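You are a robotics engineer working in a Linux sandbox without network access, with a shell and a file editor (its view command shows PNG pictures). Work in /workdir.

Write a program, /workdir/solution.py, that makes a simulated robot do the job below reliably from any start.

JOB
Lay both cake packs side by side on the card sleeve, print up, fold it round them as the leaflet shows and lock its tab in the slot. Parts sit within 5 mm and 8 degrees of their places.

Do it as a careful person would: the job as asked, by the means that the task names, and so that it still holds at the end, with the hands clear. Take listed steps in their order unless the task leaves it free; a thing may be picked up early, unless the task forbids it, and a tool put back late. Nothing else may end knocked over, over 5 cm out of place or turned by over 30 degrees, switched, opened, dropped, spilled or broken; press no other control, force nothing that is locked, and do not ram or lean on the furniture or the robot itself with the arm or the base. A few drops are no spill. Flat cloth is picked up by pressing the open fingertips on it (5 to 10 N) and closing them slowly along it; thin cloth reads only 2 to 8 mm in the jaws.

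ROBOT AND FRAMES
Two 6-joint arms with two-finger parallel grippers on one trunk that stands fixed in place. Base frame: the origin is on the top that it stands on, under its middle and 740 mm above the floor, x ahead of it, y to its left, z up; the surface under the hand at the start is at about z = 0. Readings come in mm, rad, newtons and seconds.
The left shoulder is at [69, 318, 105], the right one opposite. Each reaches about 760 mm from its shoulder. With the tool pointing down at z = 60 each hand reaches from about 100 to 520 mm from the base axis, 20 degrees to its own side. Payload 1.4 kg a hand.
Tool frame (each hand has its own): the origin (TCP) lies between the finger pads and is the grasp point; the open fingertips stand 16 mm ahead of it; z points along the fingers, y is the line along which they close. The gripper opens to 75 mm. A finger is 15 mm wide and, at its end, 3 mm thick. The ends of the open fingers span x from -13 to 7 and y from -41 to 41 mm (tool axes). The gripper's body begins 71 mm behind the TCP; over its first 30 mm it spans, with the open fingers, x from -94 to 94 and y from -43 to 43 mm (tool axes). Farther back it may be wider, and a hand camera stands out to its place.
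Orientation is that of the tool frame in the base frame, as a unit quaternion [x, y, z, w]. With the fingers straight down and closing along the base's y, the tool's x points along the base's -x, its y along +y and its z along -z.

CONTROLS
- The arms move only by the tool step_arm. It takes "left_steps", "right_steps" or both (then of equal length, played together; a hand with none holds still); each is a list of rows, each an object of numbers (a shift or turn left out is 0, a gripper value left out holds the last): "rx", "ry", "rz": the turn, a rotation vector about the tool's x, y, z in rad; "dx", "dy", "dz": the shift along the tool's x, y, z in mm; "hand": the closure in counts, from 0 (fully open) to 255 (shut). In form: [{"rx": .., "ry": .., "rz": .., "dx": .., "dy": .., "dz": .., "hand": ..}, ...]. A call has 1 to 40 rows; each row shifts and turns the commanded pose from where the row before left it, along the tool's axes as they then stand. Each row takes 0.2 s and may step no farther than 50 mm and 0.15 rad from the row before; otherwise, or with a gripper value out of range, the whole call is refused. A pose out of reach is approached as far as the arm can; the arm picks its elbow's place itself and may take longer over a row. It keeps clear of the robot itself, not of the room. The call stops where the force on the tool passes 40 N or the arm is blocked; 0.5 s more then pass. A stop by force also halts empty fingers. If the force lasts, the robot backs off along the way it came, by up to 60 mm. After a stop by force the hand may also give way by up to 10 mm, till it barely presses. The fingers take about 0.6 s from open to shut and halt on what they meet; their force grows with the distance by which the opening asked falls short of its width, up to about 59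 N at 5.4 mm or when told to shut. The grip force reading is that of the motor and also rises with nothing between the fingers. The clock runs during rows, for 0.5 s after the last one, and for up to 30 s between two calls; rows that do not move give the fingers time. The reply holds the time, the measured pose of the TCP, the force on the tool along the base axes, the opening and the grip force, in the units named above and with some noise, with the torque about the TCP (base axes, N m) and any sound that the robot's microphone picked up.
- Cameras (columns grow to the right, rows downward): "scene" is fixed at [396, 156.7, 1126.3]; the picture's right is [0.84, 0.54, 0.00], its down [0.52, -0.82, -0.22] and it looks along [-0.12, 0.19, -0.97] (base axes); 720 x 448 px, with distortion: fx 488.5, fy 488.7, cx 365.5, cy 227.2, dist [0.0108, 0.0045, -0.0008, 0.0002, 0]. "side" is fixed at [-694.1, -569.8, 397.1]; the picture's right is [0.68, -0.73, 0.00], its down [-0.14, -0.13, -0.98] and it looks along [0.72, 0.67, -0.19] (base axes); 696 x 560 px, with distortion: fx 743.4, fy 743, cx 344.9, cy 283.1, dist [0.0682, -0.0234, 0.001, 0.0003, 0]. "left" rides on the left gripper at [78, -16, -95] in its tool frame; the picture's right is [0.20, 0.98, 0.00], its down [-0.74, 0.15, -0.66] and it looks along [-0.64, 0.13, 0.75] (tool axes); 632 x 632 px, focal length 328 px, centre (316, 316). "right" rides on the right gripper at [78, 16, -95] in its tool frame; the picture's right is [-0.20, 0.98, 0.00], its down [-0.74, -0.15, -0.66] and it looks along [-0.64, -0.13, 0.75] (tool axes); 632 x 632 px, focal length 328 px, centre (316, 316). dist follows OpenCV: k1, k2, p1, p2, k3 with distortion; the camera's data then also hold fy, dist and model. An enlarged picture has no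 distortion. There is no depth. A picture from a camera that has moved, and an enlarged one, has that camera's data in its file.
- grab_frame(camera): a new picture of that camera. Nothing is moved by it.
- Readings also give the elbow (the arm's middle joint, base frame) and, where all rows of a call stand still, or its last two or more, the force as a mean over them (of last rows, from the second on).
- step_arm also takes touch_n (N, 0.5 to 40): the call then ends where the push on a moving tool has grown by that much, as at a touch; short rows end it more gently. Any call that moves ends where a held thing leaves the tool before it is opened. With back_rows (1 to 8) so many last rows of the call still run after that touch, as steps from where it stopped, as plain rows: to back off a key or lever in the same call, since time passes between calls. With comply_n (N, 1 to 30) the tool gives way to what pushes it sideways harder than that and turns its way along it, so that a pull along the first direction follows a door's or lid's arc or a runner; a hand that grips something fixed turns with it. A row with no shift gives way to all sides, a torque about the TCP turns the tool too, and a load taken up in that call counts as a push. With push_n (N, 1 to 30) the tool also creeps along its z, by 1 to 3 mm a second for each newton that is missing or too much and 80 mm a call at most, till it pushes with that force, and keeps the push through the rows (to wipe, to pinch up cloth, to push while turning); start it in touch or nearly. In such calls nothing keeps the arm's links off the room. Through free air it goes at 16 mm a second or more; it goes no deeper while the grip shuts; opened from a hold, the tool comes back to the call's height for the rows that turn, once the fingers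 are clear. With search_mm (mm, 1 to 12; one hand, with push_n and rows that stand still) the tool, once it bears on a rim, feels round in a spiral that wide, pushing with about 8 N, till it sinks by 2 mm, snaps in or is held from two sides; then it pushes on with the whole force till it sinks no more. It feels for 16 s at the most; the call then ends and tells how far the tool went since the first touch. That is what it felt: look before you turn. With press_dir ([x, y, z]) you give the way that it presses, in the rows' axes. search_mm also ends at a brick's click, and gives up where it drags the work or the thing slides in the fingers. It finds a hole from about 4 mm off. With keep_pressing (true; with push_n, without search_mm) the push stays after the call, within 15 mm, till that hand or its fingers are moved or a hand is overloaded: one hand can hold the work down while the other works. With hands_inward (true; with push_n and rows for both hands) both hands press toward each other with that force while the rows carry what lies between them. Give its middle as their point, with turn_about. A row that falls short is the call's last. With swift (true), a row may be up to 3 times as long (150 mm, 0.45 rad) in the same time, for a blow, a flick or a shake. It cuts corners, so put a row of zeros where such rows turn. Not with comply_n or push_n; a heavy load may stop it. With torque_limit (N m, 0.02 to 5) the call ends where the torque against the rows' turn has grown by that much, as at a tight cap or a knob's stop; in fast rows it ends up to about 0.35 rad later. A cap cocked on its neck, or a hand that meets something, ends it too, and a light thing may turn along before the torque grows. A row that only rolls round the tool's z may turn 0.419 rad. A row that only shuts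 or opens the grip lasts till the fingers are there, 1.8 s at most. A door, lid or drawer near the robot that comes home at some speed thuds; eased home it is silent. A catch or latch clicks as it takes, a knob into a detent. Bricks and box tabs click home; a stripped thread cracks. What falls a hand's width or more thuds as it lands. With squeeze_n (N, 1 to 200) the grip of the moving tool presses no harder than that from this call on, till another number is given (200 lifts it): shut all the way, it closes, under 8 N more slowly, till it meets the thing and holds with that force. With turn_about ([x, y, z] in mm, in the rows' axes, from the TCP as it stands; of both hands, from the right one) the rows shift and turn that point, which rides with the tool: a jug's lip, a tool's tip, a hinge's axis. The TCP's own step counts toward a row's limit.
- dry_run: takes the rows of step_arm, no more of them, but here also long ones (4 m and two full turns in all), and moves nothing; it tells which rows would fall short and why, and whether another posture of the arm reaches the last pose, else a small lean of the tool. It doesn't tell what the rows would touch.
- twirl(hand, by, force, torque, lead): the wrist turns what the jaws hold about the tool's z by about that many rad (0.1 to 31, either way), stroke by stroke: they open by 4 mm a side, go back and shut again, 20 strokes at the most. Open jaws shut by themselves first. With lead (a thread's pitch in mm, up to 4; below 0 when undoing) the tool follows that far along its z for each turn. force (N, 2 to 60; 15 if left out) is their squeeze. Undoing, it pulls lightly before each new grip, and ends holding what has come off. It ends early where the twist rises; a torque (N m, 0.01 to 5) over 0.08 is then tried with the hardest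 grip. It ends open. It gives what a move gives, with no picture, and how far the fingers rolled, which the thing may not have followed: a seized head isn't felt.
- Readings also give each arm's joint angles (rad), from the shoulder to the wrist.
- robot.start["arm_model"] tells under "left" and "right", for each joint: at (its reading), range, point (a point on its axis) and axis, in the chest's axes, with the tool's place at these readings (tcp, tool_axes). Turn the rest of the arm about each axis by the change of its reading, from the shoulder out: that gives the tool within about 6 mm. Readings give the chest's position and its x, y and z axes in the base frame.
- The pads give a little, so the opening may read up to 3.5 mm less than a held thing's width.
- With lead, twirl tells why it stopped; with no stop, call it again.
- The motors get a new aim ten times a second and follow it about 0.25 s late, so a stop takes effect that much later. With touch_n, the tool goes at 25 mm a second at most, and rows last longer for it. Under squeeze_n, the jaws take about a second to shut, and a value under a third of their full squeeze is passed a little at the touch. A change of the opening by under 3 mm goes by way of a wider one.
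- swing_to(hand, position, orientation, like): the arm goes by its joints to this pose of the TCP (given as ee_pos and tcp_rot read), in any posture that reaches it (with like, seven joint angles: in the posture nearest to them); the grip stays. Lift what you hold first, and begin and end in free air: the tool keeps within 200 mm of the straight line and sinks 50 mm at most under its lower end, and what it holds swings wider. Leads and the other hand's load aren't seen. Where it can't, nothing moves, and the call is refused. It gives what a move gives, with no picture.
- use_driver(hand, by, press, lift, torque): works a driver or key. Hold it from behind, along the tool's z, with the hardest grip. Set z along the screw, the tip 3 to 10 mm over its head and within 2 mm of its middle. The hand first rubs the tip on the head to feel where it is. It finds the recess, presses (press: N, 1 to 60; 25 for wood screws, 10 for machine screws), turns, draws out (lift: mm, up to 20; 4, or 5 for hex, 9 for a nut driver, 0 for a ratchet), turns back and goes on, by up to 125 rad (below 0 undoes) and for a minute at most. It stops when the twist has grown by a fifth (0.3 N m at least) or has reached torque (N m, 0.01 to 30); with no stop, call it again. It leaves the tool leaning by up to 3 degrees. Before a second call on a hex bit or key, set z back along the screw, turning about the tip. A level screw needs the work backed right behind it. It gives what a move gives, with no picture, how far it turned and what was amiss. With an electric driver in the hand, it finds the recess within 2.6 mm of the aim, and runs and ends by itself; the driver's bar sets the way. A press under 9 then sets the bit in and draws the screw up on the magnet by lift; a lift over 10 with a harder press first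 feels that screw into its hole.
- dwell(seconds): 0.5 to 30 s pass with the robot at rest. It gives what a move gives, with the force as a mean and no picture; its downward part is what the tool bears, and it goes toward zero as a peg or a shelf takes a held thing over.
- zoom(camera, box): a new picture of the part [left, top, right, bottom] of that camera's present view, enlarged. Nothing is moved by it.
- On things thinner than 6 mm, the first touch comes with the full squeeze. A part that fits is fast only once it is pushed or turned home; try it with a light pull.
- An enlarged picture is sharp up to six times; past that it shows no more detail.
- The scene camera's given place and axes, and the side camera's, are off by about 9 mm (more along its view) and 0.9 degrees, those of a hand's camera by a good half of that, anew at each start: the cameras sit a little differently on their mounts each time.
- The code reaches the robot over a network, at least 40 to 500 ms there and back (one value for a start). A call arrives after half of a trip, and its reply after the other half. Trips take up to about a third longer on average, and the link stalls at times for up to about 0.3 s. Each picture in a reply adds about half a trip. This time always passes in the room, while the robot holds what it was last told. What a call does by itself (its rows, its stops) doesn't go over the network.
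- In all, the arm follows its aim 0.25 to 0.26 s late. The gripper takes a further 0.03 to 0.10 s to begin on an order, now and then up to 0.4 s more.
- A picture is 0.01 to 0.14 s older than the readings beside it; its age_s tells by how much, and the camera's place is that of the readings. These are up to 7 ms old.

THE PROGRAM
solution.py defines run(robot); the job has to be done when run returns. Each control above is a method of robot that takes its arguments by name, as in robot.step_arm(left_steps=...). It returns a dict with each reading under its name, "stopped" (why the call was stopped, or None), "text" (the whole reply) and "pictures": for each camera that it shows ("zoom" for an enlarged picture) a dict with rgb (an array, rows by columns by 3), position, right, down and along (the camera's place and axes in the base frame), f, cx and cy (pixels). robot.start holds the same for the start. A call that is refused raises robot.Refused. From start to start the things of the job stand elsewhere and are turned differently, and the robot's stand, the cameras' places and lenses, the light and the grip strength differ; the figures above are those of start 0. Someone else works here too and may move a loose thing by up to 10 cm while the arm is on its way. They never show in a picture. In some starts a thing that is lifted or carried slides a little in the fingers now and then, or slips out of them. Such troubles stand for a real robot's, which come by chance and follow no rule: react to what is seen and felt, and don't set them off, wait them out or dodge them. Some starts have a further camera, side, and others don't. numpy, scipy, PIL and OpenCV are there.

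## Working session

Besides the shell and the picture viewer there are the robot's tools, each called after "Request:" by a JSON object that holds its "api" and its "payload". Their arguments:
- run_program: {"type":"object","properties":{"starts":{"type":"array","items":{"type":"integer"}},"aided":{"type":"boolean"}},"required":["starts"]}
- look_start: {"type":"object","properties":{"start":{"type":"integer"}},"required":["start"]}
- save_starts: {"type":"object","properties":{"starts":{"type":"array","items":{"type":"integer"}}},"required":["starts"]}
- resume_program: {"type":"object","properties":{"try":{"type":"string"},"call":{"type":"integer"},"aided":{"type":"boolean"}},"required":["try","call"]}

Start 0 reads:
time_s: 0.0
left_ee_pos: [187.8, 629.4, 116.5]
left_tcp_rot: [-0.002, 1.0, 0.01, -0.001]
left_contact_force: [0.7, -0.7, 0.1]
left_torque: [0.03, -0.01, 0.01]
left_grip_width: 75.0
left_grip_force: 0.1
left_joint angles: [-1.086, 0.37, 0.0, 1.419, 1.335, 1.581, -1.082]
left_elbow: [114.2, 401.9, 351.0]
right_ee_pos: [299.0, -242.9, 179.8]
right_tcp_rot: [-0.002, 0.969, 0.063, 0.237]
right_contact_force: [0.1, 0.1, 0.3]
right_torque: [-0.02, 0.01, 0.03]
right_grip_width: 75.0
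right_grip_force: 0.1
right_joint angles: [0.175, -0.37, 0.0, 1.941, 1.077, 1.531, 0.182]
right_elbow: [-14.2, -312.9, 350.9]
chest position: [-0.2, -0.1, 105.1]
chest axes: [[1.0, 0.0, 0.0], [0.0, 1.0, 0.0], [0.0, 0.0, 1.0]]
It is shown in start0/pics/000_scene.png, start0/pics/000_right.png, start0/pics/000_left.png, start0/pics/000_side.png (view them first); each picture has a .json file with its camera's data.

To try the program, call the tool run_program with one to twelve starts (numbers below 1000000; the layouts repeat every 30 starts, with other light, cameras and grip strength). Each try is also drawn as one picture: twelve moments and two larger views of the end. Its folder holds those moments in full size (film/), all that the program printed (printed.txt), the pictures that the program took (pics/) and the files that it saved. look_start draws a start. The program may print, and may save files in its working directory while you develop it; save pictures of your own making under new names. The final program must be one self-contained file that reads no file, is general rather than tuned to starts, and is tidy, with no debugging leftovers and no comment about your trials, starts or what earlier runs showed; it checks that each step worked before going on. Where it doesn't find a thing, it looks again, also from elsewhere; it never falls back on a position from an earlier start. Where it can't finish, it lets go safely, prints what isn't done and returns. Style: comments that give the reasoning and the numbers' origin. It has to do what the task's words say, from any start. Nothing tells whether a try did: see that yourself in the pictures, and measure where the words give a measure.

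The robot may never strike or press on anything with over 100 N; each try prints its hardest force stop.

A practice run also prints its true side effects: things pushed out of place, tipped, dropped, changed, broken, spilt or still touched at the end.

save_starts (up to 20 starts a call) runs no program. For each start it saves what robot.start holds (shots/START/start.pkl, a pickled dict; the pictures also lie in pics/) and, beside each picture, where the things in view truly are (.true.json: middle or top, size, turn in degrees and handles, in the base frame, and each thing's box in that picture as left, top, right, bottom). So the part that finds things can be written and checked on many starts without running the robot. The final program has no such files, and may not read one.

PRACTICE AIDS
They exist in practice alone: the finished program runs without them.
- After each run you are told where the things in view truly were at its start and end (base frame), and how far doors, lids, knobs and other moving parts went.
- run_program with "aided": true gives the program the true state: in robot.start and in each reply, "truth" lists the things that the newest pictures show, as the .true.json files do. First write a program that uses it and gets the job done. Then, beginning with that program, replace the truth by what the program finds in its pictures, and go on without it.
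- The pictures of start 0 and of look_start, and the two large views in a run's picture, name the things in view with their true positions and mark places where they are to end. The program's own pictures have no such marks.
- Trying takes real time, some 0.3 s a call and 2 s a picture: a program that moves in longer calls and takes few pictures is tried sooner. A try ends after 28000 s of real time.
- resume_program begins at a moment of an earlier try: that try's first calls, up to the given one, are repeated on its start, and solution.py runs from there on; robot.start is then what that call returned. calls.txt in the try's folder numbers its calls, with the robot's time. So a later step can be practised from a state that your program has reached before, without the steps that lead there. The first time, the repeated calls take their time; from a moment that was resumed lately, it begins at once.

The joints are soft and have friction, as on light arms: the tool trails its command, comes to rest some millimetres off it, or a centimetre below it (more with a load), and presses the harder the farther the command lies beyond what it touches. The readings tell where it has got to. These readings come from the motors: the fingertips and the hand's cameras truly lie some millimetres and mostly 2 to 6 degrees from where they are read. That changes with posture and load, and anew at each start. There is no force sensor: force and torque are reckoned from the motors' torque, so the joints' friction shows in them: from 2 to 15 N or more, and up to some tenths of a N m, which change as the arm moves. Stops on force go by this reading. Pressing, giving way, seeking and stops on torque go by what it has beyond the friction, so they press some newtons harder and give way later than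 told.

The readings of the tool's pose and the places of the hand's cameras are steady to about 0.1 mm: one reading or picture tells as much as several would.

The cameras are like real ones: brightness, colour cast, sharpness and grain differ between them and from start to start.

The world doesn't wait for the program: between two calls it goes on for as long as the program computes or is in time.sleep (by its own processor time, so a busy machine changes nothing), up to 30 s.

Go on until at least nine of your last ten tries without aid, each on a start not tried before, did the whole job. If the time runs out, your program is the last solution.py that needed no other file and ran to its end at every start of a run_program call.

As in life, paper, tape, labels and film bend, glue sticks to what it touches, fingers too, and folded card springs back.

```bash
cd /workdir; ls -laR . | head -50; cat start0/pics/*.json; nproc; free -g; python3 -V; pip list 2>/dev/null
```

```text
.:
total 16
drwxr-xr-x  4 agent agent 4096 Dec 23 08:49 .
drwxr-xr-x 22 root  root  4096 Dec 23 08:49 ..
drwxr-xr-x  2 agent agent 4096 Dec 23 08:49 pics
drwxr-xr-x  3 agent agent 4096 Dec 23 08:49 start0

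./pics:
total 8
drwxr-xr-x 2 agent agent 4096 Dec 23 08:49 .
drwxr-xr-x 4 agent agent 4096 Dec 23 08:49 ..

./start0:
total 12
drwxr-xr-x 3 agent agent 4096 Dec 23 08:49 .
drwxr-xr-x 4 agent agent 4096 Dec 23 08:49 ..
drwxr-xr-x 2 agent agent 4096 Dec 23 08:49 pics

./start0/pics:
total 1896
drwxr-xr-x 2 agent agent   4096 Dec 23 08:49 .
drwxr-xr-x 3 agent agent   4096 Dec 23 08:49 ..
-rw-r--r-- 1 agent agent    194 Jan  1  1970 000_left.json
-rw-r--r-- 1 agent agent 508523 Jan  1  1970 000_left.png
-rw-r--r-- 1 agent agent    196 Jan  1  1970 000_right.json
-rw-r--r-- 1 agent agent 377413 Jan  1  1970 000_right.png
-rw-r--r-- 1 agent agent    273 Jan  1  1970 000_scene.json
-rw-r--r-- 1 agent agent 456525 Jan  1  1970 000_scene.png
-rw-r--r-- 1 agent agent    273 Jan  1  1970 000_side.json
-rw-r--r-- 1 agent agent 561238 Jan  1  1970 000_side.png
{"position": [109.6, 612.2, 211.4], "right": [-0.2063, 0.9783, 0.0203], "down": [0.7397, 0.1424, 0.6578], "along": [0.6406, 0.1508, -0.753], "f": 327.9, "cx": 316.0, "cy": 316.0, "age_s": 0.021}{"position": [185.9, -237.8, 229.7], "right": [0.1484, 0.966, 0.2119], "down": [0.3581, -0.2523, 0.8989], "along": [0.9218, -0.0576, -0.3834], "f": 327.9, "cx": 316.0, "cy": 316.0, "age_s": 0.022}{"position": [396.0, 156.7, 1126.3], "right": [0.8426, 0.5385, 0.0], "down": [0.5248, -0.8211, -0.2245], "along": [-0.1209, 0.1891, -0.9745], "f": 488.5, "cx": 365.5, "cy": 227.2, "fy": 488.7, "dist": [0.0108, 0.0045, -0.0008, 0.0002, 0], "model": "radial", "age_s": 0.026}{"position": [-694.1, -569.8, 397.1], "right": [0.6813, -0.732, 0.0], "down": [-0.1378, -0.1282, -0.9821], "along": [0.7189, 0.6692, -0.1882], "f": 743.4, "cx": 344.9, "cy": 283.1, "fy": 743.0, "dist": [0.0682, -0.0234, 0.001, 0.0003, 0], "model": "radial", "age_s": 0.019}2
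               total        used        free      shared  buff/cache   available
Mem:               3           0           3           0           0           3
Swap:              0           0           0
Python 3.13.15
```

View /workdir/start0/pics/000_scene.png

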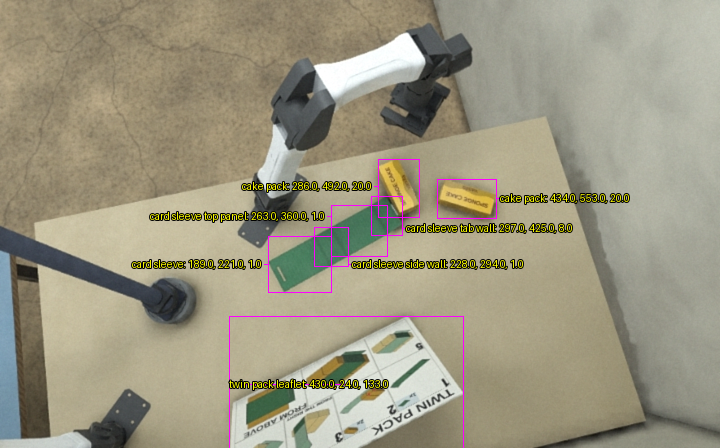

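View /workdir/start0/pics/000_right.png

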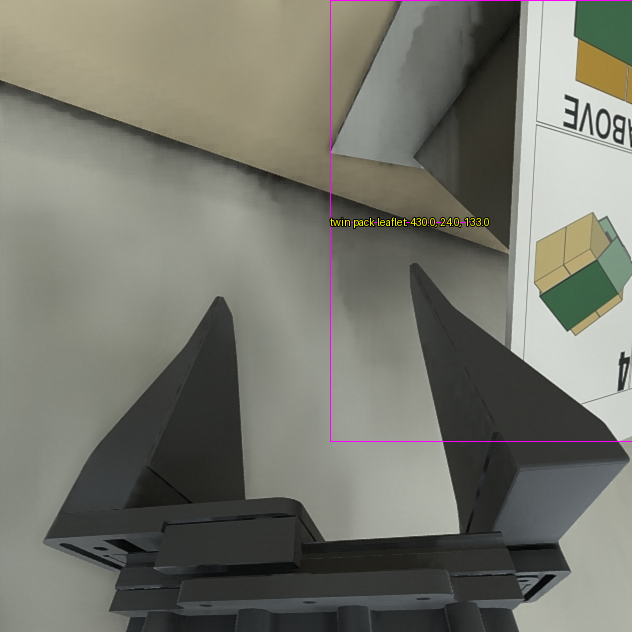

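View /workdir/start0/pics/000_left.png

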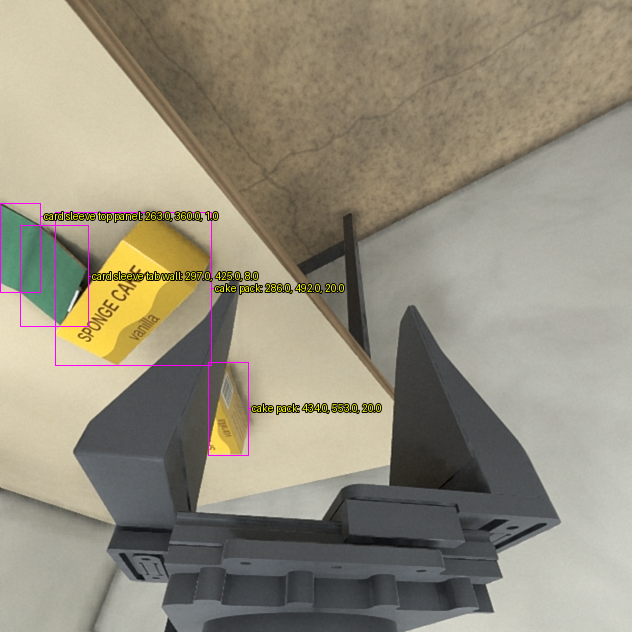

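View /workdir/start0/pics/000_side.png

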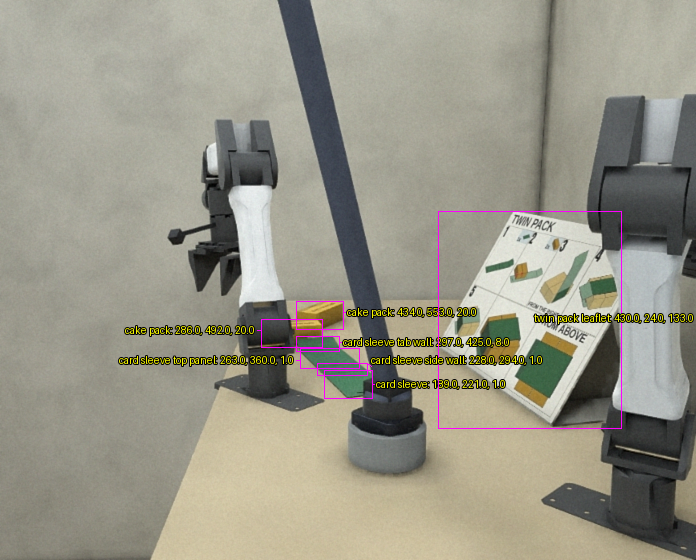

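Request:
{"api": "save_starts", "payload": {"starts": [0,1,2,3,4,5,6,7,8,9,10,11,12,13,14,15,16,17,18,19]}}

```text
shots/0: start.pkl, pics/000_scene.true.json, pics/000_right.true.json, pics/000_left.true.json, pics/000_side.true.json
shots/1: start.pkl, pics/000_scene.true.json, pics/000_right.true.json, pics/000_left.true.json, pics/000_side.true.json
shots/2: start.pkl, pics/000_scene.true.json, pics/000_right.true.json, pics/000_left.true.json, pics/000_side.true.json
shots/3: start.pkl, pics/000_scene.true.json, pics/000_right.true.json, pics/000_left.true.json, pics/000_side.true.json
shots/4: start.pkl, pics/000_scene.true.json, pics/000_right.true.json, pics/000_left.true.json, pics/000_side.true.json
shots/5: start.pkl, pics/000_scene.true.json, pics/000_right.true.json, pics/000_left.true.json, pics/000_side.true.json
shots/6: start.pkl, pics/000_scene.true.json, pics/000_right.true.json, pics/000_left.true.json, pics/000_side.true.json
shots/7: start.pkl, pics/000_scene.true.json, pics/000_right.true.json, pics/000_left.true.json, pics/000_side.true.json
shots/8: start.pkl, pics/000_scene.true.json, pics/000_right.true.json, pics/000_left.true.json, pics/000_side.true.json
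shots/9: start.pkl, pics/000_scene.true.json, pics/000_right.true.json, pics/000_left.true.json, pics/000_side.true.json
shots/10: start.pkl, pics/000_scene.true.json, pics/000_right.true.json, pics/000_left.true.json, pics/000_side.true.json
shots/11: start.pkl, pics/000_scene.true.json, pics/000_right.true.json, pics/000_left.true.json, pics/000_side.true.json
shots/12: start.pkl, pics/000_scene.true.json, pics/000_right.true.json, pics/000_left.true.json, pics/000_side.true.json
shots/13: start.pkl, pics/000_scene.true.json, pics/000_right.true.json, pics/000_left.true.json, pics/000_side.true.json
shots/14: start.pkl, pics/000_scene.true.json, pics/000_right.true.json, pics/000_left.true.json, pics/000_side.true.json
shots/15: start.pkl, pics/000_scene.true.json, pics/000_right.true.json, pics/000_left.true.json, pics/000_side.true.json
shots/16: start.pkl, pics/000_scene.true.json, pics/000_right.true.json, pics/000_left.true.json, pics/000_side.true.json
shots/17: start.pkl, pics/000_scene.true.json, pics/000_right.true.json, pics/000_left.true.json, pics/000_side.true.json
shots/18: start.pkl, pics/000_scene.true.json, pics/000_right.true.json, pics/000_left.true.json, pics/000_side.true.json
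shots/19: start.pkl, pics/000_scene.true.json, pics/000_right.true.json, pics/000_left.true.json, pics/000_side.true.json
```

Request:
{"api": "look_start", "payload": {"start": 1}}

```text
time_s: 0.0
left_ee_pos: [187.3, 629.7, 120.9]
left_tcp_rot: [-0.003, 1.0, 0.01, -0.002]
left_contact_force: [-0.8, 0.0, 0.3]
left_torque: [0.01, -0.02, 0.01]
left_grip_width: 74.9
left_grip_force: 0.0
left_joint angles: [-1.086, 0.372, 0.0, 1.398, 1.354, 1.583, -1.08]
left_elbow: [114.1, 403.2, 351.0]
right_ee_pos: [300.6, -242.5, 178.7]
right_tcp_rot: [0.001, 0.969, 0.063, 0.238]
right_contact_force: [-0.1, -0.3, -0.6]
right_torque: [-0.03, 0.0, -0.01]
right_grip_width: 74.9
right_grip_force: 0.1
right_joint angles: [0.175, -0.367, 0.0, 1.943, 1.07, 1.532, 0.187]
right_elbow: [-14.0, -313.0, 350.6]
chest position: [-0.1, 0.1, 105.0]
chest axes: [[1.0, 0.0, 0.0], [0.0, 1.0, 0.0], [0.0, 0.0, 1.0]]
pictures: runs/002_start1/pics/000_scene.png, runs/002_start1/pics/000_right.png, runs/002_start1/pics/000_left.png, runs/002_start1/pics/000_side.png
```

Request:
{"api": "save_starts", "payload": {"starts": [20,21,22,23,24,25,26,27,28,29]}}

```text
shots/20: start.pkl, pics/000_scene.true.json, pics/000_right.true.json, pics/000_left.true.json, pics/000_side.true.json
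shots/21: start.pkl, pics/000_scene.true.json, pics/000_right.true.json, pics/000_left.true.json, pics/000_side.true.json
shots/22: start.pkl, pics/000_scene.true.json, pics/000_right.true.json, pics/000_left.true.json, pics/000_side.true.json
shots/23: start.pkl, pics/000_scene.true.json, pics/000_right.true.json, pics/000_left.true.json, pics/000_side.true.json
shots/24: start.pkl, pics/000_scene.true.json, pics/000_right.true.json, pics/000_left.true.json, pics/000_side.true.json
shots/25: start.pkl, pics/000_scene.true.json, pics/000_right.true.json, pics/000_left.true.json, pics/000_side.true.json
shots/26: start.pkl, pics/000_scene.true.json, pics/000_right.true.json, pics/000_left.true.json, pics/000_side.true.json
shots/27: start.pkl, pics/000_scene.true.json, pics/000_right.true.json, pics/000_left.true.json, pics/000_side.true.json
shots/28: start.pkl, pics/000_scene.true.json, pics/000_right.true.json, pics/000_left.true.json, pics/000_side.true.json
shots/29: start.pkl, pics/000_scene.true.json, pics/000_right.true.json, pics/000_left.true.json, pics/000_side.true.json
```

```bash
cd /workdir; for f in shots/0/pics/*.true.json; do echo $f; cat $f; echo; done; python3 -c "
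import pickle
d=pickle.load(open('shots/0/start.pkl','rb'))
for k,v in d.items():
    if k=='pictures':
        for c,p in v.items(): print(c,{kk:(vv if kk!='rgb' else vv.shape) for kk,vv in p.items()})
    else: print(k,repr(v))
"; python3 -c "import cv2,scipy,numpy,PIL;print(cv2.__version__,scipy.__version__,numpy.__version__)"; python3 -c "import matplotlib"
```

```text
shots/0/pics/000_left.true.json
{"time_s": 0.0, "things": [{"name": "card sleeve", "centre": [189.0, 221.0, 1.0], "size": [121.0, 80.0, 2.0], "yaw": 62.0, "tilt": 0, "foot_top_z": [0.0, 2.0]}, {"name": "cake pack", "centre": [286.0, 492.0, 20.0], "size": [120.0, 50.0, 40.0], "yaw": 146.0, "tilt": 0, "foot_top_z": [0.0, 40.0], "box": [55, 212, 211, 365]}, {"name": "cake pack", "centre": [434.0, 553.0, 20.0], "size": [120.0, 50.0, 40.0], "yaw": -165.0, "tilt": 0, "foot_top_z": [0.0, 40.0], "box": [208, 362, 248, 455]}, {"name": "card sleeve tab wall", "centre": [297.0, 425.0, 8.0], "handles": [[303.0, 436.0, 13.0]], "moves": "turns", "axis": [0.88, -0.47, 0.0], "pivot": [288.0, 407.0, 1.0], "now": 20.0, "shut_open": [90.0, 0.0], "box": [20, 225, 88, 326]}, {"name": "card sleeve top panel", "centre": [263.0, 360.0, 1.0], "moves": "turns", "axis": [0.88, -0.47, 0.0], "pivot": [238.0, 313.0, 1.0], "now": -0.0, "shut_open": [90.0, 0.0], "box": [0, 203, 40, 292]}, {"name": "twin pack leaflet", "centre": [430.0, 24.0, 133.0], "size": [420.0, 193.0, 265.0], "yaw": -122.0, "tilt": 0, "foot_top_z": [0.0, 265.0]}, {"name": "card sleeve side wall", "centre": [228.0, 294.0, 1.0], "moves": "turns", "axis": [0.88, -0.47, 0.0], "pivot": [217.0, 274.0, 1.0], "now": -0.0, "shut_open": [90.0, 0.0]}]}
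shots/0/pics/000_right.true.json
{"time_s": 0.0, "things": [{"name": "card sleeve", "centre": [189.0, 221.0, 1.0], "size": [121.0, 80.0, 2.0], "yaw": 62.0, "tilt": 0, "foot_top_z": [0.0, 2.0]}, {"name": "cake pack", "centre": [286.0, 492.0, 20.0], "size": [120.0, 50.0, 40.0], "yaw": 146.0, "tilt": 0, "foot_top_z": [0.0, 40.0]}, {"name": "cake pack", "centre": [434.0, 553.0, 20.0], "size": [120.0, 50.0, 40.0], "yaw": -165.0, "tilt": 0, "foot_top_z": [0.0, 40.0]}, {"name": "card sleeve tab wall", "centre": [297.0, 425.0, 8.0], "handles": [[303.0, 436.0, 13.0]], "moves": "turns", "axis": [0.88, -0.47, 0.0], "pivot": [288.0, 407.0, 1.0], "now": 20.0, "shut_open": [90.0, 0.0]}, {"name": "card sleeve top panel", "centre": [263.0, 360.0, 1.0], "moves": "turns", "axis": [0.88, -0.47, 0.0], "pivot": [238.0, 313.0, 1.0], "now": -0.0, "shut_open": [90.0, 0.0]}, {"name": "twin pack leaflet", "centre": [430.0, 24.0, 133.0], "size": [420.0, 193.0, 265.0], "yaw": -122.0, "tilt": 0, "foot_top_z": [0.0, 265.0], "box": [330, 0, 632, 441]}, {"name": "card sleeve side wall", "centre": [228.0, 294.0, 1.0], "moves": "turns", "axis": [0.88, -0.47, 0.0], "pivot": [217.0, 274.0, 1.0], "now": -0.0, "shut_open": [90.0, 0.0]}]}
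shots/0/pics/000_scene.true.json
{"time_s": 0.0, "things": [{"name": "card sleeve", "centre": [189.0, 221.0, 1.0], "size": [121.0, 80.0, 2.0], "yaw": 62.0, "tilt": 0, "foot_top_z": [0.0, 2.0], "box": [268, 236, 331, 292]}, {"name": "cake pack", "centre": [286.0, 492.0, 20.0], "size": [120.0, 50.0, 40.0], "yaw": 146.0, "tilt": 0, "foot_top_z": [0.0, 40.0], "box": [378, 159, 419, 217]}, {"name": "cake pack", "centre": [434.0, 553.0, 20.0], "size": [120.0, 50.0, 40.0], "yaw": -165.0, "tilt": 0, "foot_top_z": [0.0, 40.0], "box": [437, 179, 496, 218]}, {"name": "card sleeve tab wall", "centre": [297.0, 425.0, 8.0], "handles": [[303.0, 436.0, 13.0]], "moves": "turns", "axis": [0.88, -0.47, 0.0], "pivot": [288.0, 407.0, 1.0], "now": 20.0, "shut_open": [90.0, 0.0], "box": [371, 196, 402, 235]}, {"name": "card sleeve top panel", "centre": [263.0, 360.0, 1.0], "moves": "turns", "axis": [0.88, -0.47, 0.0], "pivot": [238.0, 313.0, 1.0], "now": -0.0, "shut_open": [90.0, 0.0], "box": [331, 205, 387, 256]}, {"name": "twin pack leaflet", "centre": [430.0, 24.0, 133.0], "size": [420.0, 193.0, 265.0], "yaw": -122.0, "tilt": 0, "foot_top_z": [0.0, 265.0], "box": [229, 316, 463, 455]}, {"name": "card sleeve side wall", "centre": [228.0, 294.0, 1.0], "moves": "turns", "axis": [0.88, -0.47, 0.0], "pivot": [217.0, 274.0, 1.0], "now": -0.0, "shut_open": [90.0, 0.0], "box": [314, 227, 348, 266]}]}
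shots/0/pics/000_side.true.json
{"time_s": 0.0, "things": [{"name": "card sleeve", "centre": [189.0, 221.0, 1.0], "size": [121.0, 80.0, 2.0], "yaw": 62.0, "tilt": 0, "foot_top_z": [0.0, 2.0], "box": [324, 370, 372, 398]}, {"name": "cake pack", "centre": [286.0, 492.0, 20.0], "size": [120.0, 50.0, 40.0], "yaw": 146.0, "tilt": 0, "foot_top_z": [0.0, 40.0], "box": [261, 319, 322, 347]}, {"name": "cake pack", "centre": [434.0, 553.0, 20.0], "size": [120.0, 50.0, 40.0], "yaw": -165.0, "tilt": 0, "foot_top_z": [0.0, 40.0], "box": [296, 301, 343, 329]}, {"name": "card sleeve tab wall", "centre": [297.0, 425.0, 8.0], "handles": [[303.0, 436.0, 13.0]], "moves": "turns", "axis": [0.88, -0.47, 0.0], "pivot": [288.0, 407.0, 1.0], "now": 20.0, "shut_open": [90.0, 0.0], "box": [296, 336, 339, 351]}, {"name": "card sleeve top panel", "centre": [263.0, 360.0, 1.0], "moves": "turns", "axis": [0.88, -0.47, 0.0], "pivot": [238.0, 313.0, 1.0], "now": -0.0, "shut_open": [90.0, 0.0], "box": [300, 348, 359, 368]}, {"name": "twin pack leaflet", "centre": [430.0, 24.0, 133.0], "size": [420.0, 193.0, 265.0], "yaw": -122.0, "tilt": 0, "foot_top_z": [0.0, 265.0], "box": [438, 211, 621, 428]}, {"name": "card sleeve side wall", "centre": [228.0, 294.0, 1.0], "moves": "turns", "axis": [0.88, -0.47, 0.0], "pivot": [217.0, 274.0, 1.0], "now": -0.0, "shut_open": [90.0, 0.0], "box": [317, 363, 367, 375]}]}
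stopped None
text 'time_s: 0.0\nleft_ee_pos: [187.8, 629.4, 116.5]\nleft_tcp_rot: [-0.002, 1.0, 0.01, -0.001]\nleft_contact_force: [0.7, -0.7, 0.1]\nleft_torque: [0.03, -0.01, 0.01]\nleft_grip_width: 75.0\nleft_grip_force: 0.1\nleft_joint angles: [-1.086, 0.37, 0.0, 1.419, 1.335, 1.581, -1.082]\nleft_elbow: [114.2, 401.9, 351.0]\nright_ee_pos: [299.0, -242.9, 179.8]\nright_tcp_rot: [-0.002, 0.969, 0.063, 0.237]\nright_contact_force: [0.1, 0.1, 0.3]\nright_torque: [-0.02, 0.01, 0.03]\nright_grip_width: 75.0\nright_grip_force: 0.1\nright_joint angles: [0.175, -0.37, 0.0, 1.941, 1.077, 1.531, 0.182]\nright_elbow: [-14.2, -312.9, 350.9]\nchest position: [-0.2, -0.1, 105.1]\nchest axes: [[1.0, 0.0, 0.0], [0.0, 1.0, 0.0], [0.0, 0.0, 1.0]]'
time_s 0.0
left_ee_pos [187.8, 629.4, 116.5]
left_tcp_rot [-0.002, 1.0, 0.01, -0.001]
left_contact_force [0.7, -0.7, 0.1]
left_torque [0.03, -0.01, 0.01]
left_grip_width 75.0
left_grip_force 0.1
left_joint angles [-1.086, 0.37, 0.0, 1.419, 1.335, 1.581, -1.082]
left_elbow [114.2, 401.9, 351.0]
right_ee_pos [299.0, -242.9, 179.8]
right_tcp_rot [-0.002, 0.969, 0.063, 0.237]
right_contact_force [0.1, 0.1, 0.3]
right_torque [-0.02, 0.01, 0.03]
right_grip_width 75.0
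right_grip_force 0.1
right_joint angles [0.175, -0.37, 0.0, 1.941, 1.077, 1.531, 0.182]
right_elbow [-14.2, -312.9, 350.9]
chest position [-0.2, -0.1, 105.1]
chest axes [[1.0, 0.0, 0.0], [0.0, 1.0, 0.0], [0.0, 0.0, 1.0]]
scene {'position': array([ 396. ,  156.7, 1126.3]), 'right': array([0.8426, 0.5385, 0.    ]), 'down': array([ 0.5248, -0.8211, -0.2245]), 'along': array([-0.1209,  0.1891, -0.9745]), 'f': 488.5, 'cx': 365.5, 'cy': 227.2, 'fy': 488.7, 'dist': array([ 0.0108,  0.0045, -0.0008,  0.0002,  0.    ]), 'model': 'radial', 'age_s': 0.026, 'rgb': (448, 720, 3)}
right {'position': array([ 185.9, -237.8,  229.7]), 'right': array([0.1484, 0.966 , 0.2119]), 'down': array([ 0.3581, -0.2523,  0.8989]), 'along': array([ 0.9218, -0.0576, -0.3834]), 'f': 327.9, 'cx': 316.0, 'cy': 316.0, 'age_s': 0.022, 'rgb': (632, 632, 3)}
left {'position': array([109.6, 612.2, 211.4]), 'right': array([-0.2063,  0.9783,  0.0203]), 'down': array([0.7397, 0.1424, 0.6578]), 'along': array([ 0.6406,  0.1508, -0.753 ]), 'f': 327.9, 'cx': 316.0, 'cy': 316.0, 'age_s': 0.021, 'rgb': (632, 632, 3)}
side {'position': array([-694.1, -569.8,  397.1]), 'right': array([ 0.6813, -0.732 ,  0.    ]), 'down': array([-0.1378, -0.1282, -0.9821]), 'along': array([ 0.7189,  0.6692, -0.1882]), 'f': 743.4, 'cx': 344.9, 'cy': 283.1, 'fy': 743.0, 'dist': array([ 0.0682, -0.0234,  0.001 ,  0.0003,  0.    ]), 'model': 'radial', 'age_s': 0.019, 'rgb': (560, 696, 3)}
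arm_model {'left': {'at': [-1.08525, 0.37018, 0.0, 1.4193, 1.33535, 1.58179, -1.08193], 'range': [[-2.58309, 3.01942], [-1.53589, 2.05949], [0.0, 0.0], [0.03491, 3.05433], [-1.53589, 1.53589], [0.03491, 3.10669], [-2.05949, 2.05949]], 'point': [[60.0, 300.0, -40.9], [69.4, 317.7, 0.0], [69.4, 317.7, 0.0], [113.9, 402.1, 246.2], [231.6, 625.2, 251.6], [250.6, 661.2, 178.3], [232.1, 627.0, 142.3]], 'axis': [[0.0, 0.0, -1.0], [-0.8844, 0.4667, 0.0], [0.0, 0.0, 0.0], [-0.8844, 0.4667, 0.0], [-0.8844, 0.4667, 0.0], [0.4667, 0.8843, 0.0169], [0.0019, -0.0201, 0.9998]], 'slides': [False, False, False, False, False, False, False], 'tcp': [187.9, 629.5, 11.4], 'tool_axes': [[-1.0, -0.0035, 0.0019], [-0.0034, 0.9998, 0.0201], [-0.0019, 0.0201, -0.9998]]}, 'right': {'at': [0.17523, -0.36984, 0.0, 1.94028, 1.07634, 1.53118, 0.18221], 'range': [[-2.58309, 3.01942], [-1.53589, 2.05949], [0.0, 0.0], [0.03491, 3.05433], [-1.53589, 1.53589], [0.03491, 3.10669], [-2.05949, 2.05949]], 'point': [[60.0, -300.0, -40.9], [79.7, -296.5, 0.0], [79.7, -296.5, 0.0], [-14.3, -313.1, 246.2], [227.0, -270.4, 306.3], [295.8, -258.2, 259.9], [277.8, -260.0, 210.1]], 'axis': [[0.0, 0.0, 1.0], [-0.1744, 0.9847, 0.0], [0.0, 0.0, 0.0], [-0.1744, 0.9847, 0.0], [-0.1744, 0.9847, 0.0], [-0.8666, -0.1535, -0.4748], [0.4603, 0.1217, -0.8794]], 'slides': [False, False, False, False, False, False, False], 'tcp': [299.1, -242.9, 74.6], 'tool_axes': [[-0.8872, 0.0267, -0.4607], [-0.0326, 0.9922, 0.1203], [0.4603, 0.1217, -0.8794]]}}
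4.12.0 1.16.1 2.3.5Traceback (most recent call last):
  File "<string>", line 1, in <module>
    import matplotlib
ModuleNotFoundError: No module named 'matplotlib'
```

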